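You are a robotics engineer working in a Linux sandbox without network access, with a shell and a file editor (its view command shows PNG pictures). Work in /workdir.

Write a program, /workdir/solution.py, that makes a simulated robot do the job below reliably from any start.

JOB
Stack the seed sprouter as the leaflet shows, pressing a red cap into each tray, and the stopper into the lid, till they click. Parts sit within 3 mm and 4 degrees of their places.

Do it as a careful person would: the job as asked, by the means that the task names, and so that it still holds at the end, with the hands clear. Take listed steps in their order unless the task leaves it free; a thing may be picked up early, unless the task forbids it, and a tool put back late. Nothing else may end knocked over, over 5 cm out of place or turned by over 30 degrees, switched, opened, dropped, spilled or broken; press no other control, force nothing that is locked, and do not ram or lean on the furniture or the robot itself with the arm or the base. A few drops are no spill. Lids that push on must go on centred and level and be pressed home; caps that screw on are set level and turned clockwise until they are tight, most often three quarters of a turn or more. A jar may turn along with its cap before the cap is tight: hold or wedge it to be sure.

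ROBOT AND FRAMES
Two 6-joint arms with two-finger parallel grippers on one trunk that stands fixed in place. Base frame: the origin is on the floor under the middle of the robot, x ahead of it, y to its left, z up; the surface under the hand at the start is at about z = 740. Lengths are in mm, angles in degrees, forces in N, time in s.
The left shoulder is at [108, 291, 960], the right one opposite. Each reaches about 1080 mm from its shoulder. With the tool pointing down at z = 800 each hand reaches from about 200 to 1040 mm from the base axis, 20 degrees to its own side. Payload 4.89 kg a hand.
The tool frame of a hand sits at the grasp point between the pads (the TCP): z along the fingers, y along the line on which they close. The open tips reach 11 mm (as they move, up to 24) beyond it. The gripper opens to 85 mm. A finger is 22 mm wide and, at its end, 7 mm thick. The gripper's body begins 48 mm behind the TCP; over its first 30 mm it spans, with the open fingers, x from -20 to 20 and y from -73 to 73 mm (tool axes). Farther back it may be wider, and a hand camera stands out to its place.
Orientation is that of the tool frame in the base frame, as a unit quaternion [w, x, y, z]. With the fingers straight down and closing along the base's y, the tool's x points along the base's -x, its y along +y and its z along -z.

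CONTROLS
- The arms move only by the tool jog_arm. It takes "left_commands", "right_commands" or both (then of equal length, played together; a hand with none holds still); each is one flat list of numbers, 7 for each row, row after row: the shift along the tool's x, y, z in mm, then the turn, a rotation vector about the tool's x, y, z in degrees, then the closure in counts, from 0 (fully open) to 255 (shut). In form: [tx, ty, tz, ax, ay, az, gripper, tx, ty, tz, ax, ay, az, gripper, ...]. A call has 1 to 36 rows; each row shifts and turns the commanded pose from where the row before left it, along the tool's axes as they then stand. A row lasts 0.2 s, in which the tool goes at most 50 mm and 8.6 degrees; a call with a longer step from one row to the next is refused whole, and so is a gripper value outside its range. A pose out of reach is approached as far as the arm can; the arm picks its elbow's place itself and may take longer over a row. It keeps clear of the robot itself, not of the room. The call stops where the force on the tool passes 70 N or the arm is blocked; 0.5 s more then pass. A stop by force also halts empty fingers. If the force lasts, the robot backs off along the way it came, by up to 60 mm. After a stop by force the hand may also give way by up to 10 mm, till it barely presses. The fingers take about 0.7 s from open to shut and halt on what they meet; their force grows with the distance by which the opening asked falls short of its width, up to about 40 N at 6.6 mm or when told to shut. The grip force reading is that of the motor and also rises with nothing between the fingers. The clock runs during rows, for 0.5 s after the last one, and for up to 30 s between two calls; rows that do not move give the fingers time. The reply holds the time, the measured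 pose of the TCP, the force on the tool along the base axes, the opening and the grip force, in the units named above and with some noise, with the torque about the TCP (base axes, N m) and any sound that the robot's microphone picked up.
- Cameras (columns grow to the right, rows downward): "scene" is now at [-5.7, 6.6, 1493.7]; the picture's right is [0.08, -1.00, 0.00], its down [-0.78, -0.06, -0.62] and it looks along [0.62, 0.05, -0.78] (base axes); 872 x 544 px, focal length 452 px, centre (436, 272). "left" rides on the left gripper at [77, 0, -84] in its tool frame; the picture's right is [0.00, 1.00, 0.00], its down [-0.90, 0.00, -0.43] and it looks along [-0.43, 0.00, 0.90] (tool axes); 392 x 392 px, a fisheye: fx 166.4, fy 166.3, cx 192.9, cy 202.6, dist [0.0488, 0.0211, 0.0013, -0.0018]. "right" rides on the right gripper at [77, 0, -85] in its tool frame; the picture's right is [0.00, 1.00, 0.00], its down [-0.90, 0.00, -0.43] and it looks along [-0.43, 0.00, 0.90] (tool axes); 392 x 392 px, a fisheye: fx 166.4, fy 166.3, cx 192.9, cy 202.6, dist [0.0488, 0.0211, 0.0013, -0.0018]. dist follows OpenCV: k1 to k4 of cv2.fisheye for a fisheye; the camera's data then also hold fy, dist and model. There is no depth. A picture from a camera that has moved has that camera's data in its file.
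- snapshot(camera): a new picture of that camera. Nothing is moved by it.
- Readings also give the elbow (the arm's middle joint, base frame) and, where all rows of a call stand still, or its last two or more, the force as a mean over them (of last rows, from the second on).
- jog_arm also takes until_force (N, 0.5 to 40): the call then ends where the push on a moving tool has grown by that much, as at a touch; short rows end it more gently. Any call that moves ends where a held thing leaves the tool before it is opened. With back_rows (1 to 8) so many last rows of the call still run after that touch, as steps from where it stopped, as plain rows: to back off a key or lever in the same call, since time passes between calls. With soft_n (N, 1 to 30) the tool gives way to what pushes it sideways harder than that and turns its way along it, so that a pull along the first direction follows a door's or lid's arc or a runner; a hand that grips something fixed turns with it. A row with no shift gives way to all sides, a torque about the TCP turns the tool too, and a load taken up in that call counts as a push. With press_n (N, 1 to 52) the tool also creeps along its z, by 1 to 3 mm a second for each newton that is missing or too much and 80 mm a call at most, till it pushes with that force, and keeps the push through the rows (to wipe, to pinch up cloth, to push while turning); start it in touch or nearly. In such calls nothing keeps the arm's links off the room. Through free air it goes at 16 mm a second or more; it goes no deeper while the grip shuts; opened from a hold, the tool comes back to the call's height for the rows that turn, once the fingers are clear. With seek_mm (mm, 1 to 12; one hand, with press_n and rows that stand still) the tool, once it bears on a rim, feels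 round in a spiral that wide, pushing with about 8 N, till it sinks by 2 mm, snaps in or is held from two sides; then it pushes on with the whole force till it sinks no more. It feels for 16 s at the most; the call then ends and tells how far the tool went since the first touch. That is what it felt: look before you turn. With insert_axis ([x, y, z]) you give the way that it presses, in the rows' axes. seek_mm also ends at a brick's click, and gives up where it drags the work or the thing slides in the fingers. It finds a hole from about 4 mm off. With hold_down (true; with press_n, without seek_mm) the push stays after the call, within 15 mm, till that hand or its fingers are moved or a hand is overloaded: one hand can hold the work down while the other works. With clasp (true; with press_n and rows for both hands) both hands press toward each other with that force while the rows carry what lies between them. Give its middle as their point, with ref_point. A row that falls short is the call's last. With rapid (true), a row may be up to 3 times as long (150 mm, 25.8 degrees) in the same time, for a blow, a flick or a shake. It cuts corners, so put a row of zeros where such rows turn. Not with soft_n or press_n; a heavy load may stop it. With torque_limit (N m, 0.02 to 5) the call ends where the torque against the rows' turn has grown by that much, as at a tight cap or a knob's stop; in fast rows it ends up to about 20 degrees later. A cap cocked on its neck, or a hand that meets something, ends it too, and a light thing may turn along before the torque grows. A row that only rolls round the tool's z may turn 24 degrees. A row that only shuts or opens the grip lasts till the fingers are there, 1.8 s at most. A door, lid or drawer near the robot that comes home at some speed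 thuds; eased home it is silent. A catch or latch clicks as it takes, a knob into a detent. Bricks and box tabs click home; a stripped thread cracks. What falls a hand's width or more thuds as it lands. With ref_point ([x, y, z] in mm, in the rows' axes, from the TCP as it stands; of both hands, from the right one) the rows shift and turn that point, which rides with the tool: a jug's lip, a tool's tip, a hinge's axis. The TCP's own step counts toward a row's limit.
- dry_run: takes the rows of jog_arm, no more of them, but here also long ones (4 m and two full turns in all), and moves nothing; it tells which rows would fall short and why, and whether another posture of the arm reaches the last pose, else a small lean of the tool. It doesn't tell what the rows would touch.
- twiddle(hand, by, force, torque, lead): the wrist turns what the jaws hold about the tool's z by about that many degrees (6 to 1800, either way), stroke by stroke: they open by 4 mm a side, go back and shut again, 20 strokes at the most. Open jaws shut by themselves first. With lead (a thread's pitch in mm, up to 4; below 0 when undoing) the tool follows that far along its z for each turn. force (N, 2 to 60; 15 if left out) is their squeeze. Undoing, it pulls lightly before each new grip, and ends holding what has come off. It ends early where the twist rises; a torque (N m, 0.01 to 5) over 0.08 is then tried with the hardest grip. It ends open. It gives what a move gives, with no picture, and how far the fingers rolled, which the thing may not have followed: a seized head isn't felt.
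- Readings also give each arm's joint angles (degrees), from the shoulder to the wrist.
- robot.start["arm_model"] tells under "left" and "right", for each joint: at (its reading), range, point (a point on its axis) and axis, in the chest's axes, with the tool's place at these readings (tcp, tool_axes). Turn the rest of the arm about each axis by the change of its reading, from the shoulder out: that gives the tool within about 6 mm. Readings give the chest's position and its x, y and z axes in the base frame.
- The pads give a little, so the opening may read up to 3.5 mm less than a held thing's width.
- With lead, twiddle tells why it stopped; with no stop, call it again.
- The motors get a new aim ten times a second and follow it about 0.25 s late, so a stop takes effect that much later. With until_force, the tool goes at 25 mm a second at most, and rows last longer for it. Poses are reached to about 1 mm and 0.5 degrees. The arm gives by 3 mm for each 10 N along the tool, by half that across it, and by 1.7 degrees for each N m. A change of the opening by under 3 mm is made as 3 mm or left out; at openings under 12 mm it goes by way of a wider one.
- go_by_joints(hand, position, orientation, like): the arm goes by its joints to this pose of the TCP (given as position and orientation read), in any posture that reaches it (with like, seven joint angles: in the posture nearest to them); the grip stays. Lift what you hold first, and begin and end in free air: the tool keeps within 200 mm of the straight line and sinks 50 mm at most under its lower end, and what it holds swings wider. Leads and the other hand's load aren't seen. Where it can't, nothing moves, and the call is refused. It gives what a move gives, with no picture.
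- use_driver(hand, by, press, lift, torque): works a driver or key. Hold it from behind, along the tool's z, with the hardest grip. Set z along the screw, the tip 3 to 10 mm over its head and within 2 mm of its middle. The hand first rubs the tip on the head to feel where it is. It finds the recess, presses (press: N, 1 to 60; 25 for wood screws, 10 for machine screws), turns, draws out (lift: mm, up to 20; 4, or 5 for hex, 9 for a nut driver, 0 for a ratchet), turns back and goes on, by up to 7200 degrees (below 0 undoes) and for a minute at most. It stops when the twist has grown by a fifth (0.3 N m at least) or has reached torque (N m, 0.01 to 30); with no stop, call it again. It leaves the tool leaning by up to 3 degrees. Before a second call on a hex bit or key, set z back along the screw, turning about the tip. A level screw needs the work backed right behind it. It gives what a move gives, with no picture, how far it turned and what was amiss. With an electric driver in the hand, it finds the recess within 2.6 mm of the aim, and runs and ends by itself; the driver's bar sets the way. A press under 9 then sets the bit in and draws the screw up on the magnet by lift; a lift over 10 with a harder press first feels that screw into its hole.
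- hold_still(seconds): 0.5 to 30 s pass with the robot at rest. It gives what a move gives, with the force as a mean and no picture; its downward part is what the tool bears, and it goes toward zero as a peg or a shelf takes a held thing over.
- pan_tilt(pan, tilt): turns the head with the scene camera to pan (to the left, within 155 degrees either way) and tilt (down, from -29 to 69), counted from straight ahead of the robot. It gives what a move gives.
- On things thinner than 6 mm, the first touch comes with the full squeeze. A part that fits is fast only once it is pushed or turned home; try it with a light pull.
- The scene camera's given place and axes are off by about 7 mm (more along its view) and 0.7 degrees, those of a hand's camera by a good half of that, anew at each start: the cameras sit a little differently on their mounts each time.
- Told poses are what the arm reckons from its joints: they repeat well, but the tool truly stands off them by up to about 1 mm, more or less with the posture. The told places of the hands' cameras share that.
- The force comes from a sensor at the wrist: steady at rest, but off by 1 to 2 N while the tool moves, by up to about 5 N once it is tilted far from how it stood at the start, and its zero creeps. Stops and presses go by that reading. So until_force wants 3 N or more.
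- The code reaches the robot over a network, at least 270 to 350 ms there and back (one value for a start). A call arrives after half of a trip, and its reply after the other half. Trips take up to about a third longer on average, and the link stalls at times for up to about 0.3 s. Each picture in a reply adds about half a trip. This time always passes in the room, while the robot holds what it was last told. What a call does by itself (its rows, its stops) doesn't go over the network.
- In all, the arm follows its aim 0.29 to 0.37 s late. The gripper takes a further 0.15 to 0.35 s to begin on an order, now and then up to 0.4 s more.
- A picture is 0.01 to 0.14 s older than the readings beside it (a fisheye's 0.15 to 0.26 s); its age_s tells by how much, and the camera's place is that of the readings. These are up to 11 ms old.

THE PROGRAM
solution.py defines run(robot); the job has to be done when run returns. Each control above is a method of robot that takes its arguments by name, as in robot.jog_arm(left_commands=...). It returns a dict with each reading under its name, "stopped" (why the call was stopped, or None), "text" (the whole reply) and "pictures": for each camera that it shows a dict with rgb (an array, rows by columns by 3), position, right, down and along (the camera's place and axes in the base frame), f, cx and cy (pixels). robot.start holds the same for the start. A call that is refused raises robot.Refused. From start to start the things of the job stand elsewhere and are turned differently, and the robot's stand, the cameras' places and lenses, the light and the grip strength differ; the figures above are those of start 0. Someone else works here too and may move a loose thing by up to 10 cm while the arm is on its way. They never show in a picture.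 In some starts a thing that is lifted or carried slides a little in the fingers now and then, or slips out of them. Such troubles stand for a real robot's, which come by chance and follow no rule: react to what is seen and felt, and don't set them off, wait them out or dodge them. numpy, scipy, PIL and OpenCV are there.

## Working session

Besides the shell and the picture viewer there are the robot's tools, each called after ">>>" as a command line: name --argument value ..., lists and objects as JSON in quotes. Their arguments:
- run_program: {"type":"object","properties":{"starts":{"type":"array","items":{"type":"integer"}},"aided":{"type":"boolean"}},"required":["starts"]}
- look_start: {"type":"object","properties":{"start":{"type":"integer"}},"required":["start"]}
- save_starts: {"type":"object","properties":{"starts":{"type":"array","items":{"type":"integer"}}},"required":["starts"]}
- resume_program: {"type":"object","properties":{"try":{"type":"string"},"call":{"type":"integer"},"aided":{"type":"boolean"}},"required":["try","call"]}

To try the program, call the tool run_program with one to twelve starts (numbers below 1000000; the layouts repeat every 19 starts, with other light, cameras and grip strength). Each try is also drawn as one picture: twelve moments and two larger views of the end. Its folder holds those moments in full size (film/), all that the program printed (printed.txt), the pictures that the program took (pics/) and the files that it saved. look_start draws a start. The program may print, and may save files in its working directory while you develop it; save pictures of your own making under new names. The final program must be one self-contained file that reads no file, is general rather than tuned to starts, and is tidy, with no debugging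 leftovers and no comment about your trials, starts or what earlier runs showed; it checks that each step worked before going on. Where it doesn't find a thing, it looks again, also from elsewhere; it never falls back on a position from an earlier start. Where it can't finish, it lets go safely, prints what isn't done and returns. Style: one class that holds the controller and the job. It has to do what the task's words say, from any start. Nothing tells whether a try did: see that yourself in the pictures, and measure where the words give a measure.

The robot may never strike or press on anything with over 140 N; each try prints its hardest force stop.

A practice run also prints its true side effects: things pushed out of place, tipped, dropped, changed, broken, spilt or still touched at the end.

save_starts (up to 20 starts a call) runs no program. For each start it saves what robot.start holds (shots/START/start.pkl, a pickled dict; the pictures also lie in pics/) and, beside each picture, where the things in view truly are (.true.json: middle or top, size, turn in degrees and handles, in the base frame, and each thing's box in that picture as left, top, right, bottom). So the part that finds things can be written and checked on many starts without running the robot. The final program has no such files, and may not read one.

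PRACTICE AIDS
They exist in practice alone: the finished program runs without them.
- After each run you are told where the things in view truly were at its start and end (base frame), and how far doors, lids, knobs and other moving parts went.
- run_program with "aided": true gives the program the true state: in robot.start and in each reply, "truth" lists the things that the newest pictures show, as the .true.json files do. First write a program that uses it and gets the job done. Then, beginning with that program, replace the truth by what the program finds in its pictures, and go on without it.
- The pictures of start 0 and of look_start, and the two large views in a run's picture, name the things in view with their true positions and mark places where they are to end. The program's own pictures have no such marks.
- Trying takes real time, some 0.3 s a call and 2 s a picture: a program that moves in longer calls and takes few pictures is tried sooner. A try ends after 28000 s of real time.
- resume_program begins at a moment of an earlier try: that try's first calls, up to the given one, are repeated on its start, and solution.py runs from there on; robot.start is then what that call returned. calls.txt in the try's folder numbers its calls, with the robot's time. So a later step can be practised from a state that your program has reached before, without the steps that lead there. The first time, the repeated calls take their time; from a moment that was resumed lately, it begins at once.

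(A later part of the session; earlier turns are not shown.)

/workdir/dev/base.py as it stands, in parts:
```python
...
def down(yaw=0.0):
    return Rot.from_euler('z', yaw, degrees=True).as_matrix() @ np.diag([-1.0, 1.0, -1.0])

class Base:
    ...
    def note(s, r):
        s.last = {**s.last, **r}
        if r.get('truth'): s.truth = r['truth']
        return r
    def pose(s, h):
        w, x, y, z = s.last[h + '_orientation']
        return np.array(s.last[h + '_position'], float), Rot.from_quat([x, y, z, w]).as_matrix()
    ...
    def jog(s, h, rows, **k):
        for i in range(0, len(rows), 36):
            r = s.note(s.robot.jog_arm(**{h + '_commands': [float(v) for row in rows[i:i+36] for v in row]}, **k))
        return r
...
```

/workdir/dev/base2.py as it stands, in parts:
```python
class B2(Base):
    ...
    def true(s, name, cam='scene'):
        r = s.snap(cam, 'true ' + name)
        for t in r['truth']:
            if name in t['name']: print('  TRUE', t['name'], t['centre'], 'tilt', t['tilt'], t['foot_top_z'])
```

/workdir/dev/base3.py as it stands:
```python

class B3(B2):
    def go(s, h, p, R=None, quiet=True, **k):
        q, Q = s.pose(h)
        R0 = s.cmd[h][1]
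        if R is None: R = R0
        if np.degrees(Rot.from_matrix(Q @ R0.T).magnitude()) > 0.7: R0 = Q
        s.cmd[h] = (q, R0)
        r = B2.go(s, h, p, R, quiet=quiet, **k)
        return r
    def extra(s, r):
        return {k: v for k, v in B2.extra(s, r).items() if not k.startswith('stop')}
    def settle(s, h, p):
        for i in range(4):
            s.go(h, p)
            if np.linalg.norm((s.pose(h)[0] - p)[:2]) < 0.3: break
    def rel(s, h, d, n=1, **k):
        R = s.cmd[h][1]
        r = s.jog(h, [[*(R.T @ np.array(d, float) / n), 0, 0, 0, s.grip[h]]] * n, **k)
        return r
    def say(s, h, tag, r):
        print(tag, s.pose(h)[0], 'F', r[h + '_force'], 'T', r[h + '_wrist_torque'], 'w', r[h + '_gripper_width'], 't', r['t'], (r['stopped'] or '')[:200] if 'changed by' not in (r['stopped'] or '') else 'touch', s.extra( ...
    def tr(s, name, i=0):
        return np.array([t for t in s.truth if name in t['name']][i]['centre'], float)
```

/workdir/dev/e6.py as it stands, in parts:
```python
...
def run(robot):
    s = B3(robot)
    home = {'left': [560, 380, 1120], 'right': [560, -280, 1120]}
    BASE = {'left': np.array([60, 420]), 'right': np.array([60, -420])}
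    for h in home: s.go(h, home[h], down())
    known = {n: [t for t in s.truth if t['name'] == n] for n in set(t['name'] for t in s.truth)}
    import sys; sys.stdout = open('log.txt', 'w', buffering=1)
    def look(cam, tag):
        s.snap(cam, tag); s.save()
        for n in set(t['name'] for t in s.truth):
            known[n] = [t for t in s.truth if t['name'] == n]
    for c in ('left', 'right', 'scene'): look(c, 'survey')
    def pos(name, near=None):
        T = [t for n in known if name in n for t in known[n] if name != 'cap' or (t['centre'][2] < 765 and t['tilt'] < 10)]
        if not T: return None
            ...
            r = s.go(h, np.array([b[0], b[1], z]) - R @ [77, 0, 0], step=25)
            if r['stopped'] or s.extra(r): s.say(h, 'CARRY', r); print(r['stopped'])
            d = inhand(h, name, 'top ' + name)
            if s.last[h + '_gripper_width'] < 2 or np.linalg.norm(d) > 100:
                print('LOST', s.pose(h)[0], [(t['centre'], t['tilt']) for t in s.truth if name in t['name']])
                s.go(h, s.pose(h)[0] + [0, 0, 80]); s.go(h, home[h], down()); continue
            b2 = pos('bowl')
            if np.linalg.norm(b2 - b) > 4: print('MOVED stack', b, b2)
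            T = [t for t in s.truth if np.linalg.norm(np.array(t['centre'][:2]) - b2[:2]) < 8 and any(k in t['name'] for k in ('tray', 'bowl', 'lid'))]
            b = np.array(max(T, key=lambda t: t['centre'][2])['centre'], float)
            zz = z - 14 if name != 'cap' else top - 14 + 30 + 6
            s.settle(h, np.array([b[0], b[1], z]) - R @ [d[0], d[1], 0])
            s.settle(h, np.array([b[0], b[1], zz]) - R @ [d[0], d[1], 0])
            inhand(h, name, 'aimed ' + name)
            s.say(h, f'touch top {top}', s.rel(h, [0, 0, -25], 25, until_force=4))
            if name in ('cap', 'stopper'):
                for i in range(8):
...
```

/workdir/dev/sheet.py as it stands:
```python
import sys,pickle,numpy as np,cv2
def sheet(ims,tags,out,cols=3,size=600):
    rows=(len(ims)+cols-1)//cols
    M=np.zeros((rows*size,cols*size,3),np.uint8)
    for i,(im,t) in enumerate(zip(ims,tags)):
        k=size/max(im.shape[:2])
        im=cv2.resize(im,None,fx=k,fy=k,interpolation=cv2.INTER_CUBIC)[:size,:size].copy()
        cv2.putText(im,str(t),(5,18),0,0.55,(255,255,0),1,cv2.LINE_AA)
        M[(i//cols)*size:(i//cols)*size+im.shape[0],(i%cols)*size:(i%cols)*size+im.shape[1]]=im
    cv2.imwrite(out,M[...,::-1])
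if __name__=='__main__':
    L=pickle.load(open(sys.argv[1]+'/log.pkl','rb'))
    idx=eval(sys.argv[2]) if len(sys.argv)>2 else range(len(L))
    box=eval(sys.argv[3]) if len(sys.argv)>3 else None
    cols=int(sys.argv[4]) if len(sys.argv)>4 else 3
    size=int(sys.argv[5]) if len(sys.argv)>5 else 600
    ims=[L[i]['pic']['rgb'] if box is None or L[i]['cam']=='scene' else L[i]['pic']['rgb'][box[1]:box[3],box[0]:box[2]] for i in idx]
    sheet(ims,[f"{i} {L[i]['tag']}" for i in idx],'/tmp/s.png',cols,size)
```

```bash
cd /workdir; for d in runs/008*; do echo == $d; grep -E "MOVED|LOST|LIFT|CARRY|stopped in|tiptouch" $d/log.txt | cut -c1-260; grep -E "snap" $d/log.txt | sed 's/.*F \[[^,]*,[^,]*, \([^]]*\)\].*/\1/' | tr '\n' ' '; echo; done
```

```text
== runs/008_start1

== runs/008_start2

== runs/008_start4

== runs/008_start5

== runs/008_start6

== runs/008_start7
```

```bash
cd /workdir; python3 - <<'EOF'
import json,pickle
L=pickle.load(open('runs/008_start1/log.pkl','rb'))
for l in L: print(l['cam'],[t['name'] for t in l['truth']])
tab={}
for s in range(19):
    th=json.load(open(f'shots/{s}/pics/000_scene.true.json'))['things']
    g=[t for t in th if 'green' in t['name']][0]; b=[t for t in th if 'bowl' in t['name']][0]
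    b.pop('box')
    tab[tuple(g['centre'][:2])]=b['centre']
t=open('dev/e6.py').read()
t=t.replace("    import sys;", f"    BOWLS = {tab}\n    known['sprouter bowl'] = [dict(name='sprouter bowl', centre=BOWLS[tuple(known['green seed tray'][0]['centre'][:2])], tilt=0, foot_top_z=[740, 782])]\n    import sys;")
t=t.replace("T = [t for t in s.truth if np.linalg.norm(np.array(t['centre'][:2]) - b2[:2]) < 8","T = [t for t in s.truth + known['sprouter bowl'] if np.linalg.norm(np.array(t['centre'][:2]) - b2[:2]) < 8")
open('dev/e6.py','w').write(t)
EOF
cat dev/base.py dev/base2.py dev/base3.py dev/e6.py > solution.py
```

```text
left ['green seed tray', 'orange seed tray', 'yellow seed tray', 'sprouter lid', 'siphon cap', 'siphon cap', 'siphon cap', 'vent stopper']
right ['green seed tray', 'orange seed tray', 'yellow seed tray', 'sprouter lid', 'siphon cap', 'siphon cap', 'siphon cap', 'vent stopper']
scene ['green seed tray', 'orange seed tray', 'yellow seed tray', 'sprouter lid', 'siphon cap', 'siphon cap', 'siphon cap', 'vent stopper']
```

>>> run_program --starts '[1,2]' --aided true

```text
start 1: the program ran to its end; ended at 419 s after 282 calls; force stops 0; side effects: none; picture: runs/009_start1/film.png
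truly, at the start (base frame, mm): green seed tray middle [519.0, 199.0, 758.0], turned -161.0 degrees; orange seed tray middle [792.0, -186.0, 758.0], turned 90.0 degrees; yellow seed tray middle [827.0, 153.0, 758.0], turned 80.0 degrees; sprouter lid middle [565.0, -332.0, 753.0], turned -88.0 degrees; siphon cap middle [728.0, -30.0, 748.0], turned -116.0 degrees; siphon cap middle [413.0, -130.0, 748.0], turned 156.0 degrees; siphon cap middle [767.0, 42.0, 748.0], turned -52.0 degrees; vent stopper middle [708.0, 307.0, 750.0], turned -136.0 degrees; sprouter bowl middle [630.0, 0.0, 761.0], turned -90.0 degrees
truly, at the end (base frame, mm): green seed tray middle [630.0, 0.0, 793.0], turned -160.0 degrees; orange seed tray middle [630.0, -1.0, 822.0], turned 89.0 degrees; yellow seed tray middle [629.0, 0.0, 851.0], turned 81.0 degrees; sprouter lid middle [628.0, 0.0, 876.0], turned -88.0 degrees; vent stopper middle [628.0, 0.0, 892.0], turned -138.0 degrees

start 2: the program ran to its end; ended at 414 s after 273 calls; force stops 0; side effects: none; picture: runs/009_start2/film.png
truly, at the start (base frame, mm): green seed tray middle [515.0, 114.0, 758.0], turned -2.0 degrees; orange seed tray middle [579.0, -57.0, 758.0], turned -38.0 degrees; yellow seed tray middle [660.0, 376.0, 758.0], turned 22.0 degrees; sprouter lid middle [756.0, -281.0, 753.0], turned -120.0 degrees; siphon cap middle [714.0, -77.0, 748.0], turned 5.0 degrees; siphon cap middle [806.0, 217.0, 748.0], turned -129.0 degrees; siphon cap middle [874.0, 36.0, 748.0], turned -50.0 degrees; vent stopper middle [848.0, 245.0, 750.0], turned 0.0 degrees; sprouter bowl middle [680.0, 150.0, 761.0], turned -90.0 degrees
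truly, at the end (base frame, mm): green seed tray middle [680.0, 149.0, 793.0], turned -2.0 degrees; orange seed tray middle [681.0, 149.0, 822.0], turned -38.0 degrees; yellow seed tray middle [681.0, 148.0, 851.0], turned 22.0 degrees; sprouter lid middle [681.0, 148.0, 876.0], turned -120.0 degrees; vent stopper middle [681.0, 148.0, 892.0], turned 8.0 degrees
```

```bash
cd /workdir; cat > dev/sum6.sh <<'EOF'
for d in "$@"; do echo == $d; grep -E "MOVED|LOST|LIFT|CARRY|stopped in|tiptouch" $d/log.txt | grep -v "^go" | cut -c1-260; grep -E "snap" $d/log.txt | sed 's/.*F \[[^,]*,[^,]*, \([^]]*\)\].*/\1/' | tr '\n' ' '; echo
python3 - $d <<'E2'
import sys,re,numpy as np
ref=None
for l in open(sys.argv[1]+'/log.txt'):
    m=re.match(r'INHAND (\w+) (\w+) \[(.*)\] tilt (\S+) w (\S+) t (\S+)',l)
    if m:
        d=np.array(m[3].split(),float)
        if m[1]=='grasped': ref=d
        elif np.abs(d-ref).max()>1.9 or float(m[4])>1: print('  slide',m[1],m[2],(d-ref).round(1),'tilt',m[4],'w',m[5],'t',m[6])
E2
done
EOF
bash dev/sum6.sh runs/009*
```

```text
== runs/009_start1
tiptouch [ 6.295e+02 -8.000e-01  8.853e+02] F [0.4, -0.1, 0.4] T [0.0, 0.04, 0.0] w 1.1 t 299.9 touch {}
tiptouch [ 6.286e+02 -4.000e-01  9.277e+02] F [0.2, -0.5, -0.6] T [0.08, 0.01, 0.01] w 0.0 t 401.6 touch {}
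   push [ 6.287e+02 -4.000e-01  9.277e+02] F [0.3, -0.3, 0.0] T [0.06, 0.01, 0.0] w 0.0 t 402.4 stopped in row 1 (left hand): the held thing left the tool; the commanded pose is now the measured one {}
17.5 13.5 27.0 25.4 
== runs/009_start2
tiptouch [679.  148.6 828.4] F [0.8, 0.1, 0.3] T [-0.01, 0.12, -0.02] w 0.0 t 139.7 touch {}
MOVED late stopper [848. 245. 750.] [789. 218. 751.] 361.2
18.1 20.5 22.2 
```

```bash
cd /workdir; f(){ sed -E 's/T \[[^]]*\]//; s/ \{\}//; s/e\+02//g' | cut -c1-120; }; grep -B9 -A5 "tiptouch" runs/009_start1/log.txt | grep -v INHAND | f; echo; grep -B8 -A12 "tiptouch" runs/009_start2/log.txt | f
```

```text
touch top 869 [629.2  -0.9 875.1] F [-0.2, 0.1, 1.3]  w 16.0 t 284.0 touch
   push [ 6.292 -8.000e-01  8.751] F [-0.2, -0.2, 4.5]  w 16.0 t 285.3 
   push [ 6.294 -8.000e-01  8.750] F [-1.8, -1.4, 10.5]  w 16.0 t 286.6 
   push [629.4  -0.9 875. ] F [-3.0, -2.0, 14.5]  w 16.0 t 287.9 
   push [629.4  -0.9 874.9] F [-3.7, -2.8, 18.8]  w 16.0 t 289.3 
   push [629.6  -1.1 874.4] F [-4.1, -3.5, 23.4]  w 15.6 t 290.6 
grip right 150 35.5 0.1 [-0.4, 0.1, 0.2] t 294.1 None
grip right 250 1.1 0.0 [-0.2, -0.3, -0.3] t 297.1 None
tiptouch [ 6.295 -8.000e-01  8.853] F [0.4, -0.1, 0.4]  w 1.1 t 299.9 touch
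   push [ 6.299 -6.000e-01  8.850] F [-0.1, -0.8, 4.1]  w 0.0 t 302.1 
   push [ 6.296 -6.000e-01  8.849] F [1.0, -1.0, 7.9]  w 0.0 t 303.4 
   push [ 6.299 -8.000e-01  8.846] F [-2.1, -2.0, 14.1]  w 0.0 t 304.7 
   push [ 6.298 -7.000e-01  8.845] F [-1.1, -2.4, 17.9]  w 0.0 t 306.1 
   push [629.9  -0.9 884.4] F [-1.7, -1.2, 21.8]  w 0.0 t 307.5 
--
touch top 889 [628.1  -0.  917.5] F [0.0, -1.1, 0.5]  w 26.8 t 385.3 touch
   push [628.2  -0.  917.5] F [-0.6, -0.8, 4.2]  w 26.8 t 386.7 
   push [628.3  -0.  917.4] F [-1.7, 0.3, 10.4]  w 26.8 t 388.0 
   push [628.4  -0.  917.3] F [-2.7, 0.6, 14.5]  w 26.8 t 389.3 
   push [628.5  -0.  917.3] F [-3.3, 0.9, 18.7]  w 26.8 t 390.7 
   push [628.5  -0.  917.2] F [-4.2, 1.9, 24.6]  w 26.8 t 392.0 
grip left 110 48.8 0.1 [-0.2, -1.2, 0.2] t 395.5 None
grip left 250 1.1 0.1 [-0.4, -0.3, -0.8] t 398.7 None
tiptouch [ 6.286 -4.000e-01  9.277] F [0.2, -0.5, -0.6]  w 0.0 t 401.6 touch
   push [ 6.287 -4.000e-01  9.277] F [0.3, -0.3, 0.0]  w 0.0 t 402.4 stopped in row 1 (left hand): the held thing left t
   push [ 6.288 -5.000e-01  9.276] F [-0.5, 0.6, 4.1]  w 0.0 t 404.6 
   push [ 6.290 -6.000e-01  9.273] F [-1.0, 0.4, 9.8]  w 0.0 t 405.9 
   push [ 6.290 -6.000e-01  9.273] F [-0.2, 1.1, 13.5]  w 0.0 t 407.3 
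   push [ 6.290 -7.000e-01  9.272] F [-0.7, 1.5, 17.5]  w 0.0 t 408.7 

INHAND aimed cap [-1.1 -0.3 20.9] tilt 0 w 15.5 t 120.0
touch top 811 [679.2 149.2 817. ] F [0.6, -0.3, 0.8]  w 15.5 t 125.1 touch
   push [679.4 149.2 816.9] F [-0.1, -0.3, 4.7]  w 15.5 t 126.4 
   push [679.8 148.9 816.6] F [-1.7, 0.4, 10.8]  w 15.5 t 127.8 
   push [679.7 148.7 816.5] F [-1.0, 0.7, 14.8]  w 15.5 t 129.1 
   push [679.7 148.7 816.5] F [-2.1, 1.4, 19.3]  w 15.5 t 130.4 
grip left 150 35.5 0.1 [0.4, -0.1, 0.6] t 133.8 None
grip left 250 1.1 0.0 [0.5, 0.0, 0.1] t 136.9 None
tiptouch [679.  148.6 828.4] F [0.8, 0.1, 0.3]  w 0.0 t 139.7 touch
   push [679.  148.6 828.3] F [0.3, 0.0, 5.0]  w 0.0 t 141.1 
   push [679.1 148.5 828.1] F [-2.1, 0.8, 11.3]  w 0.0 t 142.4 
   push [679.1 148.5 828.1] F [-3.2, 1.1, 15.3]  w 0.0 t 143.8 
   push [679.1 148.5 828. ] F [-4.4, 1.6, 19.8]  w 0.0 t 145.1 
   push [679.2 148.5 827.9] F [-6.1, 2.4, 26.4]  w 0.0 t 146.5 
   push [679.2 148.5 827.9] F [-7.1, 2.5, 30.7]  w 0.0 t 147.8 
   push [679.4 148.6 827.8] F [-8.3, 3.2, 35.2]  w 0.0 t 149.2 
   push [679.4 148.6 827.8] F [-10.0, 3.8, 41.3]  w 0.0 t 150.5 
   push [679.4 148.7 827.7] F [-10.6, 1.7, 45.7]  w 0.0 t 151.8 
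DONE cap [([680.0, 149.0, 796.0], 0, [787.0, 804.0])]
plan orange right [579. -57. 758.] -20 59.5 102.0
grip right 255 4.8 37.7 [0.2, -0.2, 1.0] t 169.2 None
```

>>> run_program --starts '[4,5,6,7,8,9,10,11]' --aided true

```text
start 4: the program ran to its end; ended at 404 s after 263 calls; force stops 0; side effects: none; picture: runs/010_start4/film.png
truly, at the start (base frame, mm): green seed tray middle [397.0, 83.0, 758.0], turned -86.0 degrees; orange seed tray middle [661.0, -173.0, 758.0], turned -5.0 degrees; yellow seed tray middle [690.0, 253.0, 758.0], turned 61.0 degrees; sprouter lid middle [665.0, -375.0, 753.0], turned -170.0 degrees; siphon cap middle [328.0, -187.0, 748.0], turned 135.0 degrees; siphon cap middle [733.0, 18.0, 748.0], turned 67.0 degrees; siphon cap middle [473.0, -106.0, 748.0], turned 70.0 degrees; vent stopper middle [574.0, 272.0, 750.0], turned -107.0 degrees; sprouter bowl middle [580.0, 0.0, 761.0], turned -90.0 degrees; leaflet middle [946.0, -225.0, 873.0], turned -86.0 degrees
truly, at the end (base frame, mm): green seed tray middle [581.0, -1.0, 793.0], turned -87.0 degrees; orange seed tray middle [580.0, 0.0, 822.0], turned -5.0 degrees; yellow seed tray middle [581.0, 0.0, 851.0], turned 61.0 degrees; sprouter lid middle [582.0, 0.0, 876.0], turned -170.0 degrees; vent stopper middle [582.0, 0.0, 892.0], turned -105.0 degrees

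start 5: the program ran to its end; ended at 412 s after 270 calls; force stops 0; side effects: none; picture: runs/010_start5/film.png
truly, at the start (base frame, mm): green seed tray middle [505.0, 320.0, 758.0], turned 87.0 degrees; orange seed tray middle [840.0, 23.0, 758.0], turned 170.0 degrees; yellow seed tray middle [639.0, 552.0, 758.0], turned -151.0 degrees; sprouter lid middle [705.0, -235.0, 753.0], turned -121.0 degrees; siphon cap middle [587.0, 189.0, 748.0], turned -111.0 degrees; siphon cap middle [567.0, 48.0, 748.0], turned -48.0 degrees; siphon cap middle [625.0, -59.0, 748.0], turned 59.0 degrees; vent stopper middle [491.0, 84.0, 750.0], turned -134.0 degrees; sprouter bowl middle [680.0, 150.0, 761.0], turned -90.0 degrees
truly, at the end (base frame, mm): green seed tray middle [680.0, 149.0, 793.0], turned 87.0 degrees; orange seed tray middle [681.0, 149.0, 822.0], turned 170.0 degrees; yellow seed tray middle [680.0, 149.0, 851.0], turned -151.0 degrees; sprouter lid middle [681.0, 148.0, 876.0], turned -121.0 degrees; vent stopper middle [681.0, 148.0, 892.0], turned -135.0 degrees

start 6: the program ran to its end; ended at 447 s after 293 calls; force stops 0; side effects: none; picture: runs/010_start6/film.png
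truly, at the start (base frame, mm): green seed tray middle [585.0, 302.0, 758.0], turned -154.0 degrees; orange seed tray middle [911.0, -82.0, 758.0], turned 13.0 degrees; yellow seed tray middle [776.0, 434.0, 758.0], turned -42.0 degrees; sprouter lid middle [670.0, -104.0, 753.0], turned -94.0 degrees; siphon cap middle [704.0, 239.0, 748.0], turned -50.0 degrees; siphon cap middle [524.0, -122.0, 748.0], turned -47.0 degrees; siphon cap middle [585.0, 140.0, 748.0], turned -93.0 degrees; vent stopper middle [789.0, 222.0, 750.0], turned -87.0 degrees; sprouter bowl middle [730.0, 100.0, 761.0], turned -90.0 degrees
truly, at the end (base frame, mm): green seed tray middle [731.0, 99.0, 793.0], turned -154.0 degrees; orange seed tray middle [732.0, 98.0, 822.0], turned 12.0 degrees; yellow seed tray middle [733.0, 98.0, 851.0], turned -41.0 degrees; sprouter lid middle [734.0, 99.0, 876.0], turned -94.0 degrees; vent stopper middle [734.0, 99.0, 892.0], turned -87.0 degrees

start 7: the program ran to its end; ended at 430 s after 271 calls; force stops 0; side effects: none; picture: runs/010_start7/film.png
truly, at the start (base frame, mm): green seed tray middle [643.0, 438.0, 758.0], turned -148.0 degrees; orange seed tray middle [790.0, -127.0, 758.0], turned -99.0 degrees; yellow seed tray middle [840.0, 208.0, 758.0], turned -74.0 degrees; sprouter lid middle [770.0, -311.0, 753.0], turned 66.0 degrees; siphon cap middle [630.0, -257.0, 748.0], turned 40.0 degrees; siphon cap middle [679.0, -111.0, 748.0], turned -145.0 degrees; siphon cap middle [508.0, 30.0, 748.0], turned -33.0 degrees; vent stopper middle [790.0, 27.0, 750.0], turned 4.0 degrees; sprouter bowl middle [680.0, 50.0, 761.0], turned -90.0 degrees
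truly, at the end (base frame, mm): green seed tray middle [679.0, 49.0, 793.0], turned -148.0 degrees; orange seed tray middle [680.0, 48.0, 822.0], turned -99.0 degrees; yellow seed tray middle [680.0, 48.0, 851.0], turned -75.0 degrees; sprouter lid middle [681.0, 47.0, 876.0], turned 66.0 degrees; vent stopper middle [681.0, 47.0, 892.0], turned 4.0 degrees

start 8: the program ran to its end; ended at 432 s after 272 calls; force stops 0; side effects: none; picture: runs/010_start8/film.png
truly, at the start (base frame, mm): green seed tray middle [550.0, 356.0, 758.0], turned -152.0 degrees; orange seed tray middle [698.0, -69.0, 758.0], turned -18.0 degrees; yellow seed tray middle [771.0, 190.0, 758.0], turned -32.0 degrees; sprouter lid middle [419.0, -28.0, 753.0], turned 108.0 degrees; siphon cap middle [555.0, -181.0, 748.0], turned -164.0 degrees; siphon cap middle [516.0, -151.0, 748.0], turned 129.0 degrees; siphon cap middle [687.0, 34.0, 748.0], turned -97.0 degrees; vent stopper middle [753.0, 402.0, 750.0], turned 87.0 degrees; sprouter bowl middle [580.0, 100.0, 761.0], turned -90.0 degrees; pot of basil middle [970.0, 597.0, 865.0], turned -90.0 degrees
truly, at the end (base frame, mm): green seed tray middle [580.0, 100.0, 793.0], turned -152.0 degrees; orange seed tray middle [581.0, 100.0, 822.0], turned -18.0 degrees; yellow seed tray middle [582.0, 99.0, 851.0], turned -32.0 degrees; sprouter lid middle [583.0, 99.0, 876.0], turned 108.0 degrees; vent stopper middle [583.0, 99.0, 892.0], turned 87.0 degrees

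start 9: the program ran to its end; ended at 400 s after 273 calls; force stops 0; side effects: none; picture: runs/010_start9/film.png
truly, at the start (base frame, mm): green seed tray middle [447.0, 279.0, 758.0], turned -17.0 degrees; orange seed tray middle [706.0, -82.0, 758.0], turned -78.0 degrees; yellow seed tray middle [793.0, 393.0, 758.0], turned -162.0 degrees; sprouter lid middle [503.0, -273.0, 753.0], turned -104.0 degrees; siphon cap middle [517.0, -17.0, 748.0], turned 89.0 degrees; siphon cap middle [696.0, 60.0, 748.0], turned -86.0 degrees; siphon cap middle [481.0, -130.0, 748.0], turned 39.0 degrees; vent stopper middle [573.0, 323.0, 750.0], turned -88.0 degrees; sprouter bowl middle [580.0, 100.0, 761.0], turned -90.0 degrees
truly, at the end (base frame, mm): green seed tray middle [580.0, 101.0, 793.0], turned -17.0 degrees; orange seed tray middle [580.0, 102.0, 822.0], turned -79.0 degrees; yellow seed tray middle [581.0, 101.0, 851.0], turned -162.0 degrees; sprouter lid middle [581.0, 102.0, 876.0], turned -104.0 degrees; vent stopper middle [581.0, 102.0, 892.0], turned -88.0 degrees

start 10: the program ran to its end; ended at 421 s after 275 calls; force stops 0; side effects: none; picture: runs/010_start10/film.png
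truly, at the start (base frame, mm): green seed tray middle [556.0, 240.0, 758.0], turned -88.0 degrees; orange seed tray middle [736.0, 11.0, 758.0], turned -89.0 degrees; yellow seed tray middle [808.0, 253.0, 758.0], turned 2.0 degrees; sprouter lid middle [634.0, -222.0, 753.0], turned 146.0 degrees; siphon cap middle [727.0, 123.0, 748.0], turned 165.0 degrees; siphon cap middle [569.0, -19.0, 748.0], turned -126.0 degrees; siphon cap middle [503.0, -137.0, 748.0], turned -176.0 degrees; vent stopper middle [676.0, 257.0, 750.0], turned 179.0 degrees; leaflet middle [942.0, -171.0, 873.0], turned -95.0 degrees; sprouter bowl middle [580.0, 100.0, 761.0], turned -90.0 degrees
truly, at the end (base frame, mm): green seed tray middle [580.0, 100.0, 793.0], turned -87.0 degrees; orange seed tray middle [580.0, 101.0, 822.0], turned -89.0 degrees; yellow seed tray middle [582.0, 102.0, 851.0], turned 2.0 degrees; sprouter lid middle [583.0, 102.0, 876.0], turned 146.0 degrees; vent stopper middle [583.0, 102.0, 892.0], turned 180.0 degrees

start 11: the program ran to its end; ended at 442 s after 285 calls; force stops 0; side effects: none; picture: runs/010_start11/film.png
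truly, at the start (base frame, mm): green seed tray middle [397.0, 106.0, 758.0], turned 5.0 degrees; orange seed tray middle [740.0, -40.0, 758.0], turned 76.0 degrees; yellow seed tray middle [742.0, 135.0, 758.0], turned 99.0 degrees; sprouter lid middle [676.0, -418.0, 753.0], turned -167.0 degrees; siphon cap middle [480.0, -400.0, 748.0], turned 160.0 degrees; siphon cap middle [761.0, -227.0, 748.0], turned 168.0 degrees; siphon cap middle [629.0, -223.0, 748.0], turned -96.0 degrees; vent stopper middle [506.0, 121.0, 750.0], turned 152.0 degrees; leaflet middle [929.0, -360.0, 873.0], turned -90.0 degrees; sprouter bowl middle [580.0, -50.0, 761.0], turned -90.0 degrees
truly, at the end (base frame, mm): green seed tray middle [581.0, -50.0, 793.0], turned 6.0 degrees; orange seed tray middle [583.0, -51.0, 822.0], turned 75.0 degrees; yellow seed tray middle [585.0, -48.0, 854.0], turned 87.0 degrees; sprouter lid middle [585.0, -51.0, 878.0], turned -166.0 degrees; vent stopper middle [584.0, -52.0, 894.0], turned 154.0 degrees; sprouter bowl middle [580.0, -50.0, 761.0], turned -90.0 degrees
```

```bash
cd /workdir; bash dev/sum6.sh runs/010* | grep -v tiptouch | cut -c1-220
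```

```text
== runs/010_start10
22.8 23.4 16.8 29.6 
== runs/010_start11
   push [586.  -51.2 930.7] F [-0.1, -0.4, 2.9] T [-0.01, 0.01, 0.0] w 0.4 t 424.9 stopped in row 1 (left hand): the held thing left the tool; the commanded pose is now the measured one {}
18.1 28.1 35.6 28.5 
  slide top green [-0.5 -0.4  2.1] tilt 0 w 3.7 t 70.7
  slide aimed green [-0.3 -0.4  2.7] tilt 0 w 3.7 t 75.3
  slide lifted stopper [-0.3  0.3 -0.1] tilt 2 w 27.4 t 383.1
  slide top stopper [0.  0.2 0.5] tilt 2 w 27.4 t 386.8
  slide aimed stopper [-0.7  0.2  0.1] tilt 2 w 28.1 t 396.1
== runs/010_start4
14.0 24.1 13.7 31.1 
  slide aimed cap [0.1 0.4 2.1] tilt 0 w 15.1 t 107.3
  slide aimed stopper [ 0.5 -1.1  4.1] tilt 1 w 26.9 t 365.7
== runs/010_start5
27.5 23.1 15.1 16.1 
== runs/010_start6
MOVED late green [585. 302. 758.] [531. 264. 758.] 61.3
14.1 11.5 
== runs/010_start7
22.2 16.4 13.4 
== runs/010_start8
19.8 16.9 17.6 
== runs/010_start9
24.0 22.2 15.8 14.8 
```

```bash
cd /workdir; python3 - <<'EOF'
import re,glob,numpy as np
def vec(s): return np.array(s.replace(',',' ').split(),float)
for d in sorted(glob.glob('runs/009*')+glob.glob('runs/010*')):
    seq=[];name=None
    for l in open(d+'/log.txt'):
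        m=re.match(r'INHAND aimed (\w+) \[(.*?)\]',l)
        if m: name=m[1]; off=vec(m[2]); seq=[]
        m=re.match(r'\s*(touch top \d+|tiptouch|push) \[(.*?)\] F \[(.*?)\]',l)
        if m: seq.append((m[1][:3],vec(m[2]),vec(m[3]),'snap' in l))
        if l.startswith('DONE') and name in('cap','stopper'):
            ok=any(x[3] for x in seq); tip=[i for i,x in enumerate(seq) if x[0]=='tip']
            e=seq[tip[0]-1] if tip else seq[-1]
            s=f"{d[9:]} {name[:3]} {'OK' if ok else 'NO'} z0 {seq[0][1][2]} F {e[2]} d {(e[1]-seq[0][1]).round(1)}"
            if tip: s+=f" | tip z {seq[tip[0]][1][2]} F {seq[-1][2]} d {(seq[-1][1]-seq[tip[0]][1]).round(1)} {l.split('0, [')[-1][:-4]}"
            if tip: print(re.sub(' +',' ',s))
EOF
grep -A7 "grasped yellow" runs/010_start11/log.txt | cut -c1-130; grep -A22 "grasped cap" runs/010_start11/log.txt | grep -E "touch|DONE|snap"| cut -c1-130;
```

```text
start1 cap OK z0 875.1 F [-4.1 -3.5 23.4] d [ 0.4 -0.2 -0.7] | tip z 885.3 F [-5.3 -4. 27. ] d [ 0. 0. -1.8] 815.0, 832.0
start1 sto OK z0 917.5 F [-4.2 1.9 24.6] d [ 0.4 0. -0.3] | tip z 927.7 F [-2.4 1.1 25.4] d [ 0.3 0.2 -1.4] 881.0, 902.0
start2 cap NO z0 817.0 F [-2.1 1.4 19.3] d [ 0.5 -0.5 -0.5] | tip z 828.4 F [-10.6 1.7 45.7] d [ 0.4 0.1 -0.7] 787.0, 804.0
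start10 cap OK z0 846.2 F [-2.2 0.3 20.5] d [ 0.4 -0.1 -0.3] | tip z 857.1 F [-6.1 2.3 23.4] d [ 0. 0.1 -1.4] 786.0, 803.0
start10 sto OK z0 917.1 F [-4.1 2.5 20.8] d [ 0.7 0.2 -0.1] | tip z 927.2 F [-7. 2.1 29.6] d [ 0.6 -0.3 -1.5] 881.0, 902.0
start11 cap OK z0 845.7 F [-4.8 -2.2 20.6] d [ 0.2 0.4 -0.3] | tip z 857.3 F [-3.9 -3. 28.1] d [ 0.2 -0.1 -1.4] 786.0, 803.0
start11 cap OK z0 877.7 F [-4.6 -2.1 20.2] d [ 0.1 0.1 -1.2] | tip z 889.7 F [-4.6 1.2 35.6] d [ 0.5 1. -2.5] 786.0, 803.0
start11 sto OK z0 923.5 F [-6. 1.1 20.6] d [ 0. -0.8 -4.3] | tip z 930.9 F [-6.9 1.5 28.5] d [-0.2 -0.3 -1.9] DONE stopper [([584.0, -52.0, 894.0], 5, [882.0, 906.0
start4 cap OK z0 846.7 F [-4.8 0.9 19.7] d [ 0.8 0. -0.3] | tip z 857.3 F [-4.9 4. 24.1] d [ 0. 0.1 -1.3] 786.0, 803.0
start4 sto OK z0 920.8 F [-3. 3.2 24.6] d [ 0.2 -0.1 -0.3] | tip z 927.7 F [-4.7 2.1 31.1] d [ 0.3 -0.3 -1.7] 881.0, 902.0
start5 cap OK z0 817.3 F [-4.9 2.2 22.6] d [ 0.7 0.1 -1.2] | tip z 828.1 F [-5.8 2.6 27.5] d [ 0.2 -0.1 -1.5] 786.0, 803.0
start6 cap NO z0 817.7 F [-6.8 2.6 24.4] d [ 0.2 0.2 -0.3] | tip z 827.2 F [-11.6 4.9 46.6] d [ 0.4 -0.1 -0.6] 786.0, 803.0
start6 cap NO z0 851.9 F [-4.9 2.5 22.5] d [ 0.2 -0.1 -5.8] | tip z 857.4 F [-10.6 4.5 46. ] d [ 0.2 -0.1 -0.7] 816.0, 833.0
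start7 cap NO z0 846.4 F [-4. 2.2 19.3] d [ 0.2 -0.1 -0.4] | tip z 855.7 F [-8.2 5.3 46.9] d [ 0.5 -0.3 -0.7] 815.0, 832.0
start8 cap NO z0 847.2 F [-4.6 -3.6 19.2] d [ 0.1 0. -0.4] | tip z 856.2 F [-6.6 -6.9 47. ] d [ 0.3 -0.3 -0.7] 786.0, 803.0
start9 cap OK z0 817.5 F [-2.8 1.8 20.8] d [ 0.8 -0.5 -0.3] | tip z 828.2 F [-4.7 2.8 24. ] d [ 0.2 -0.5 -1.8] 786.0, 803.0
INHAND grasped yellow [-0.3 58.8 22.5] tilt 0 w 4.1 t 236.6
INHAND lifted yellow [ 0.3 58.6 22.7] tilt 0 w 4.1 t 239.1
INHAND top yellow [ 0.1 58.  22.3] tilt 0 w 4.1 t 242.2
INHAND aimed yellow [ 0.6 58.8 22.5] tilt 0 w 4.1 t 251.9
touch top 840 [ 559.3 -103.5  873.4] F [-0.9, 0.5, 1.6] T [-0.05, -0.12, 0.04] w 4.1 t 256.7 touch {}
grip left 170 28.1 0.1 [-0.5, 0.4, -0.4] t 258.3 None
DONE yellow [([585.0, -48.0, 854.0], 6, [827.0, 881.0])]
plan cap right [ 480. -400.  748.] 0 0 82.0
touch top 811 [580.2 -49.8 817.6] F [-0.4, 0.5, 1.2] T [-0.07, -0.07, 0.01] w 15.9 t 113.5 touch {}
   push [579.7 -49.8 816.5] F [-4.7, -0.6, 18.1] T [-0.07, 0.09, 0.01] w 15.9 t 119.2  {'heard': 'snap'}
DONE cap [([580.0, -50.0, 795.0], 0, [786.0, 803.0])]
touch top 811 [ 559.9 -104.4  843.7] F [-0.2, 0.3, 0.8] T [-0.06, -0.1, 0.03] w 4.1 t 160.9 touch {}
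DONE orange [([579.0, -50.0, 822.0], 0, [804.0, 840.0])]
touch top 840 [579.2 -49.6 845.7] F [-0.1, 0.6, 1.0] T [-0.1, -0.02, 0.01] w 15.9 t 193.6 touch {}
tiptouch [579.2 -49.5 857.3] F [-0.1, 0.1, 0.6] T [-0.06, -0.02, 0.01] w 0.0 t 208.7 touch {}
   push [579.4 -49.6 855.9] F [-3.9, -3.0, 28.1] T [-0.15, 0.09, 0.03] w 0.0 t 218.0  {'heard': 'snap'}
DONE cap [([580.0, -50.0, 795.0], 0, [786.0, 803.0])]
touch top 869 [585.2 -47.3 877.7] F [-0.1, 0.7, 1.4] T [-0.12, -0.01, -0.01] w 15.9 t 294.2 touch {}
tiptouch [585.5 -47.2 889.7] F [0.0, 0.4, 1.4] T [-0.05, -0.01, -0.01] w 1.9 t 309.3 touch {}
   push [586.  -46.2 887.2] F [-4.6, 1.2, 35.6] T [-0.04, 0.12, -0.02] w 0.0 t 321.6  {'heard': 'snap'}
DONE cap [([581.0, -50.0, 795.0], 0, [786.0, 803.0])]
```

```bash
cd /workdir; awk '$2>244 && $2<266' runs/010_start11/calls.txt | tr '\n' ';'; echo; awk '$2>118 && $2<156' runs/009_start2/calls.txt | tr '\n' ';'; python3 - <<'EOF'
import pickle,sys
sys.path.insert(0,'dev')
from sheet import sheet
L=pickle.load(open('runs/010_start11/log.pkl','rb'))
I=[i for i,l in enumerate(L) if l['tag'] in('top yellow','aimed yellow','done yellow','done cap')][1:5]
for i in I: print(L[i]['tag'],L[i]['right_position'],L[i]['left_position'],[(t['name'][:5],t['centre'],t['tilt']) for t in L[i]['truth'] if 'tray' in t['name'] or 'bowl' in t['name']])
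sheet([L[i]['pic']['rgb'][20:320,40:340] for i in I],[L[i]['tag'] for i in I],'/tmp/s.png',4,420)
EOF
```

```text
157 244.4 s jog_arm;158 245.7 s jog_arm;159 246.9 s jog_arm;160 248.2 s jog_arm;161 249.4 s jog_arm;162 250.7 s jog_arm;163 251.9 s jog_arm;164 252.3 s snapshot;165 256.7 s jog_arm;166 258.3 s jog_arm;167 259.7 s jog_arm;168 262.0 s jog_arm;169 262.4 s snapshot;
77 118.8 s jog_arm;78 120.0 s jog_arm;79 120.3 s snapshot;80 125.1 s jog_arm;81 126.4 s jog_arm;82 127.8 s jog_arm;83 129.1 s jog_arm;84 130.4 s jog_arm;85 131.8 s jog_arm;86 133.8 s jog_arm;87 135.2 s jog_arm;88 136.9 s jog_arm;89 139.7 s jog_arm;90 141.1 s jog_arm;91 142.4 s jog_arm;92 143.8 s jog_arm;93 145.1 s jog_arm;94 146.5 s jog_arm;95 147.8 s jog_arm;96 149.2 s jog_arm;97 150.5 s jog_arm;98 151.8 s jog_arm;99 153.3 s jog_arm;100 154.5 s jog_arm;done cap [656.5, -50.6, 890.4] [559.5, 378.7, 1119.4] [('green', [580.0, -50.0, 793.0], 0), ('orang', [579.0, -49.0, 822.0], 0), ('yello', [742.0, 135.0, 758.0], 0), ('sprou', [580.0, -50.0, 761.0], 0)]
top yellow [558.6, -279.5, 1119.7] [652.3, -76.5, 899.4] [('green', [580.0, -50.0, 793.0], 0), ('orang', [579.0, -49.0, 822.0], 0), ('yello', [672.0, -22.0, 877.0], 0), ('sprou', [580.0, -50.0, 761.0], 0)]
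aimed yellow [558.7, -279.4, 1119.7] [559.5, -103.4, 886.6] [('green', [580.0, -50.0, 793.0], 0), ('orang', [579.0, -49.0, 822.0], 0), ('yello', [579.0, -48.0, 864.0], 0), ('sprou', [580.0, -50.0, 761.0], 0)]
done yellow [558.7, -279.4, 1119.8] [651.4, -75.6, 919.9] [('green', [581.0, -50.0, 793.0], 0), ('orang', [581.0, -50.0, 822.0], 0), ('yello', [585.0, -48.0, 854.0], 6), ('sprou', [580.0, -50.0, 761.0], 0)]
```

View /tmp/s.png

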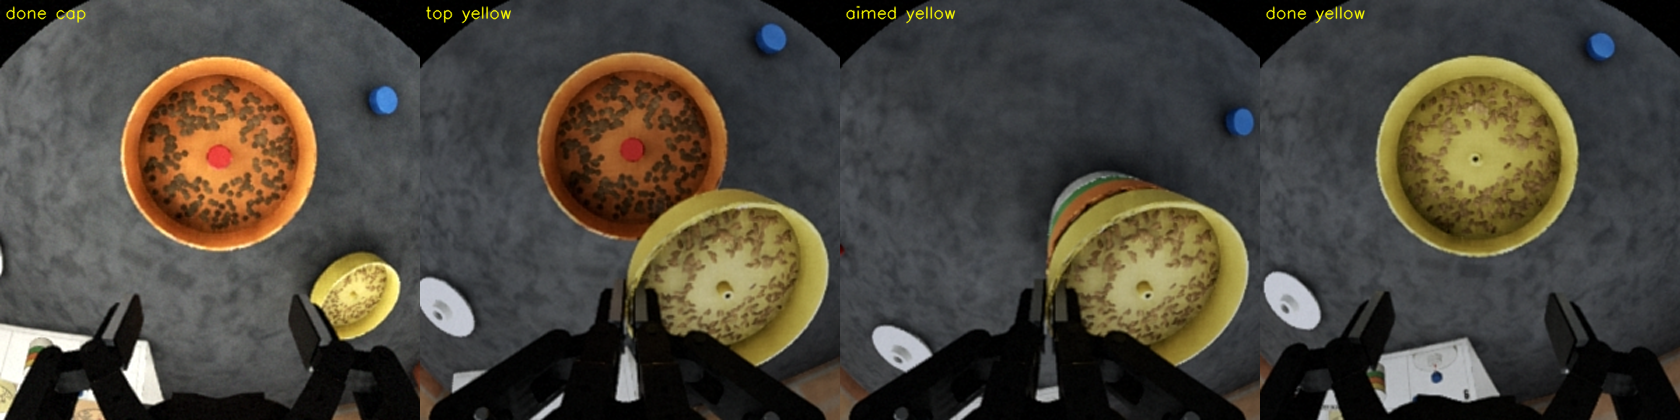

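```bash
cd /workdir; cat > dev/e7.py <<'EOF'
def run(robot):
    s = B3.__new__(B3); s.robot = robot; s.last = robot.start; s.log = []; s.grip = {'left': 255, 'right': 0}
    h = 'left'
    s.note(robot.hold_still(seconds=0.5)) if 'left_position' not in s.last else None
    s.cmd = {h: (None, down(-20))}
    def show(tag, r):
        print(tag, r['left_position'], r['left_force'], r['left_wrist_torque'], r['left_gripper_width'], r.get('heard'), [(t['centre'], t['tilt'], t['yaw']) for t in r['truth'] if 'yellow' in t['name'] or 'orange' in t['name']])
    show('start', s.last)
    show('open', s.jog(h, [[0, 0, 0, 0, 0, 0, 170]])); s.grip[h] = 170
    for i in range(3): show('up', s.rel(h, [0, 0, 10], 1))
EOF
cat dev/base.py dev/base2.py dev/base3.py dev/e7.py > solution.py
```

```text
(no output)
```

>>> resume_program --try "010_start11" --call 165 --aided true

```text
start 11: the program ran to its end; ended at 262 s after 4 calls; force stops 0; side effects: none; picture: runs/011_start11/film.png
truly, at the start (base frame, mm): green seed tray middle [397.0, 106.0, 758.0], turned 5.0 degrees; orange seed tray middle [740.0, -40.0, 758.0], turned 76.0 degrees; yellow seed tray middle [742.0, 135.0, 758.0], turned 99.0 degrees; sprouter lid middle [676.0, -418.0, 753.0], turned -167.0 degrees; siphon cap middle [480.0, -400.0, 748.0], turned 160.0 degrees; siphon cap middle [761.0, -227.0, 748.0], turned 168.0 degrees; siphon cap middle [629.0, -223.0, 748.0], turned -96.0 degrees; vent stopper middle [506.0, 121.0, 750.0], turned 152.0 degrees; leaflet middle [929.0, -360.0, 873.0], turned -90.0 degrees; sprouter bowl middle [580.0, -50.0, 761.0], turned -90.0 degrees
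truly, at the end (base frame, mm): green seed tray middle [581.0, -50.0, 793.0], turned 6.0 degrees; orange seed tray middle [581.0, -50.0, 822.0], turned 75.0 degrees; yellow seed tray middle [585.0, -48.0, 854.0], turned 86.0 degrees; sprouter lid middle [676.0, -418.0, 753.0], turned -167.0 degrees; siphon cap middle [480.0, -400.0, 748.0], turned 160.0 degrees; siphon cap middle [581.0, -50.0, 824.0], turned 169.0 degrees; siphon cap middle [581.0, -50.0, 795.0], turned -97.0 degrees; vent stopper middle [506.0, 121.0, 750.0], turned 152.0 degrees; sprouter bowl middle [580.0, -50.0, 761.0], turned -90.0 degrees
start [559.3, -103.7, 873.5] [-0.9, 0.5, 1.6] [-0.05, -0.12, 0.04] 4.1 None [([579.0, -49.0, 822.0], 0, 76.0), ([579.0, -49.0, 851.0], 0, 99.0)]
open [559.4, -103.7, 873.5] [-0.5, 0.4, -0.4] [-0.08, -0.07, 0.0] 28.1 None [([581.0, -50.0, 822.0], 0, 75.0), ([585.0, -48.0, 854.0], 6, 86.0)]
up [559.3, -103.6, 883.7] [0.4, 0.0, -0.8] [-0.01, 0.06, -0.01] 28.1 None [([581.0, -50.0, 822.0], 0, 75.0), ([585.0, -48.0, 854.0], 6, 86.0)]
up [559.4, -103.4, 893.4] [-0.6, 0.2, -0.3] [-0.04, -0.07, 0.0] 28.1 None [([581.0, -50.0, 822.0], 0, 75.0), ([585.0, -48.0, 854.0], 6, 86.0)]
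up [559.0, -103.5, 903.6] [-0.3, 0.1, -0.5] [-0.04, -0.03, -0.01] 28.1 None [([581.0, -50.0, 822.0], 0, 75.0), ([585.0, -48.0, 854.0], 6, 86.0)]
```

```bash
cd /workdir; python3 - <<'EOF'
t=open('dev/e7.py').read()
t=t[:t.index("    show('open'")]+"""    for c in (248, 240, 232, 220, 200, 170):
        show('open %d' % c, s.jog(h, [[0, 0, 0, 0, 0, 0, c]]))
    for i in range(4):
        show('shut', s.jog(h, [[0, 0, 0, 0, 0, 0, 255]]))
        show('open', s.jog(h, [[0, 0, 0, 0, 0, 0, 170]]))
"""
open('dev/e7.py','w').write(t)
EOF
cat dev/base.py dev/base2.py dev/base3.py dev/e7.py > solution.py
```

```text
(no output)
```

>>> resume_program --try "010_start11" --call 165 --aided true

```text
start 11: the program ran to its end; ended at 282 s after 14 calls; force stops 0; side effects: none; picture: runs/012_start11/film.png
truly, at the start (base frame, mm): green seed tray middle [397.0, 106.0, 758.0], turned 5.0 degrees; orange seed tray middle [740.0, -40.0, 758.0], turned 76.0 degrees; yellow seed tray middle [742.0, 135.0, 758.0], turned 99.0 degrees; sprouter lid middle [676.0, -418.0, 753.0], turned -167.0 degrees; siphon cap middle [480.0, -400.0, 748.0], turned 160.0 degrees; siphon cap middle [761.0, -227.0, 748.0], turned 168.0 degrees; siphon cap middle [629.0, -223.0, 748.0], turned -96.0 degrees; vent stopper middle [506.0, 121.0, 750.0], turned 152.0 degrees; leaflet middle [929.0, -360.0, 873.0], turned -90.0 degrees; sprouter bowl middle [580.0, -50.0, 761.0], turned -90.0 degrees
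truly, at the end (base frame, mm): green seed tray middle [581.0, -50.0, 793.0], turned 7.0 degrees; orange seed tray middle [580.0, -50.0, 822.0], turned 86.0 degrees; yellow seed tray middle [579.0, -49.0, 851.0], turned 98.0 degrees; sprouter lid middle [676.0, -418.0, 753.0], turned -167.0 degrees; siphon cap middle [480.0, -400.0, 748.0], turned 160.0 degrees; vent stopper middle [506.0, 121.0, 750.0], turned 152.0 degrees; sprouter bowl middle [580.0, -50.0, 761.0], turned -90.0 degrees; leaflet middle [929.0, -360.0, 873.0], turned -90.0 degrees
start [559.3, -103.7, 873.5] [-0.9, 0.5, 1.6] [-0.05, -0.12, 0.04] 4.1 None [([579.0, -49.0, 822.0], 0, 76.0), ([579.0, -49.0, 851.0], 0, 99.0)]
open 248 [559.4, -103.7, 873.5] [-0.5, 0.2, 0.9] [-0.03, 0.0, 0.02] 4.1 None [([579.0, -49.0, 822.0], 0, 76.0), ([579.0, -49.0, 851.0], 0, 99.0)]
open 240 [559.4, -103.7, 873.6] [-0.4, 0.4, 0.6] [-0.02, -0.07, 0.02] 4.1 None [([579.0, -49.0, 822.0], 0, 76.0), ([579.0, -49.0, 851.0], 0, 99.0)]
open 232 [559.4, -103.7, 873.5] [-0.4, 0.2, 0.6] [-0.03, -0.07, 0.01] 8.1 None [([579.0, -49.0, 822.0], 0, 76.0), ([579.0, -49.0, 851.0], 0, 99.0)]
open 220 [559.4, -103.6, 873.5] [-0.4, 0.2, 0.6] [-0.04, -0.06, 0.01] 11.8 None [([579.0, -49.0, 822.0], 0, 76.0), ([579.0, -49.0, 851.0], 0, 99.0)]
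open 200 [559.4, -103.6, 873.5] [-0.6, 0.2, 0.6] [-0.03, -0.08, 0.01] 18.1 None [([579.0, -49.0, 822.0], 0, 76.0), ([579.0, -49.0, 851.0], 0, 99.0)]
open 170 [559.4, -103.6, 873.5] [-0.3, 0.2, 0.5] [-0.03, -0.05, 0.01] 28.1 None [([579.0, -49.0, 822.0], 0, 76.0), ([579.0, -49.0, 851.0], 0, 99.0)]
shut [559.3, -103.6, 873.5] [-0.7, 0.4, 0.7] [-0.07, -0.07, 0.03] 4.1 None [([579.0, -49.0, 822.0], 0, 76.0), ([579.0, -49.0, 851.0], 0, 98.0)]
open [559.4, -103.6, 873.5] [-0.5, 0.2, 0.5] [-0.04, -0.08, 0.02] 28.1 None [([579.0, -49.0, 822.0], 0, 76.0), ([579.0, -49.0, 851.0], 0, 98.0)]
shut [559.3, -103.6, 873.1] [-0.1, 0.1, 0.1] [-0.08, 0.02, 0.01] 3.7 None [([580.0, -50.0, 822.0], 0, 86.0), ([579.0, -49.0, 854.0], 0, 98.0)]
open [559.3, -103.6, 873.2] [0.1, 0.1, 0.1] [-0.02, 0.03, 0.01] 28.1 None [([580.0, -50.0, 822.0], 0, 86.0), ([579.0, -49.0, 851.0], 0, 97.0)]
shut [559.4, -103.6, 873.1] [0.3, -0.2, 0.2] [-0.03, 0.03, -0.01] 3.7 None [([580.0, -50.0, 822.0], 0, 86.0), ([579.0, -49.0, 851.0], 0, 97.0)]
open [559.4, -103.6, 873.1] [-0.2, 0.1, 0.2] [-0.02, -0.01, 0.0] 28.1 None [([580.0, -50.0, 822.0], 0, 86.0), ([579.0, -49.0, 851.0], 0, 98.0)]
shut [559.3, -103.6, 873.1] [0.1, 0.2, 0.0] [-0.02, -0.03, -0.01] 3.7 None [([580.0, -50.0, 822.0], 0, 86.0), ([579.0, -49.0, 851.0], 0, 98.0)]
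open [559.4, -103.6, 873.1] [0.0, 0.1, 0.0] [-0.02, 0.02, 0.02] 28.1 None [([580.0, -50.0, 822.0], 0, 86.0), ([579.0, -49.0, 851.0], 0, 98.0)]
```

```bash
cd /workdir; cat > dev/e8.py <<'EOF'
def run(robot):
    s = B3.__new__(B3); s.robot = robot; s.last = robot.start; s.log = []; s.grip = {'left': 250, 'right': 0}
    h = 'left'
    s.cmd = {h: (None, s.pose(h)[1])}
    def show(tag, r):
        print(tag, r['left_position'], r['left_force'], r['left_wrist_torque'], r.get('heard'), [(t['centre'], t['tilt'], t['foot_top_z']) for t in r['truth'] if 'green' in t['name'] or ('cap' in t['name'] and t['centre'][2] > 770)])
    show('start', s.last)
    for i in range(3):
        F = np.array(s.last['left_force'])
        show('null', s.rel(h, [F[0] * 0.15, F[1] * 0.15, 0]))
    for i in range(3):
        show('more', s.rel(h, [0, 0, -1.5], 2))
    show('up', s.rel(h, [0, 0, 25], 3))
    show('touch', s.rel(h, [0, 0, -20], 20, until_force=4))
    show('press', s.jog(h, [[0, 0, 0, 0, 0, 0, 250]] * 10, press_n=45))
    show('up', s.rel(h, [0, 0, 25], 3))
EOF
cat dev/base.py dev/base2.py dev/base3.py dev/e8.py > solution.py
```

```text
(no output)
```

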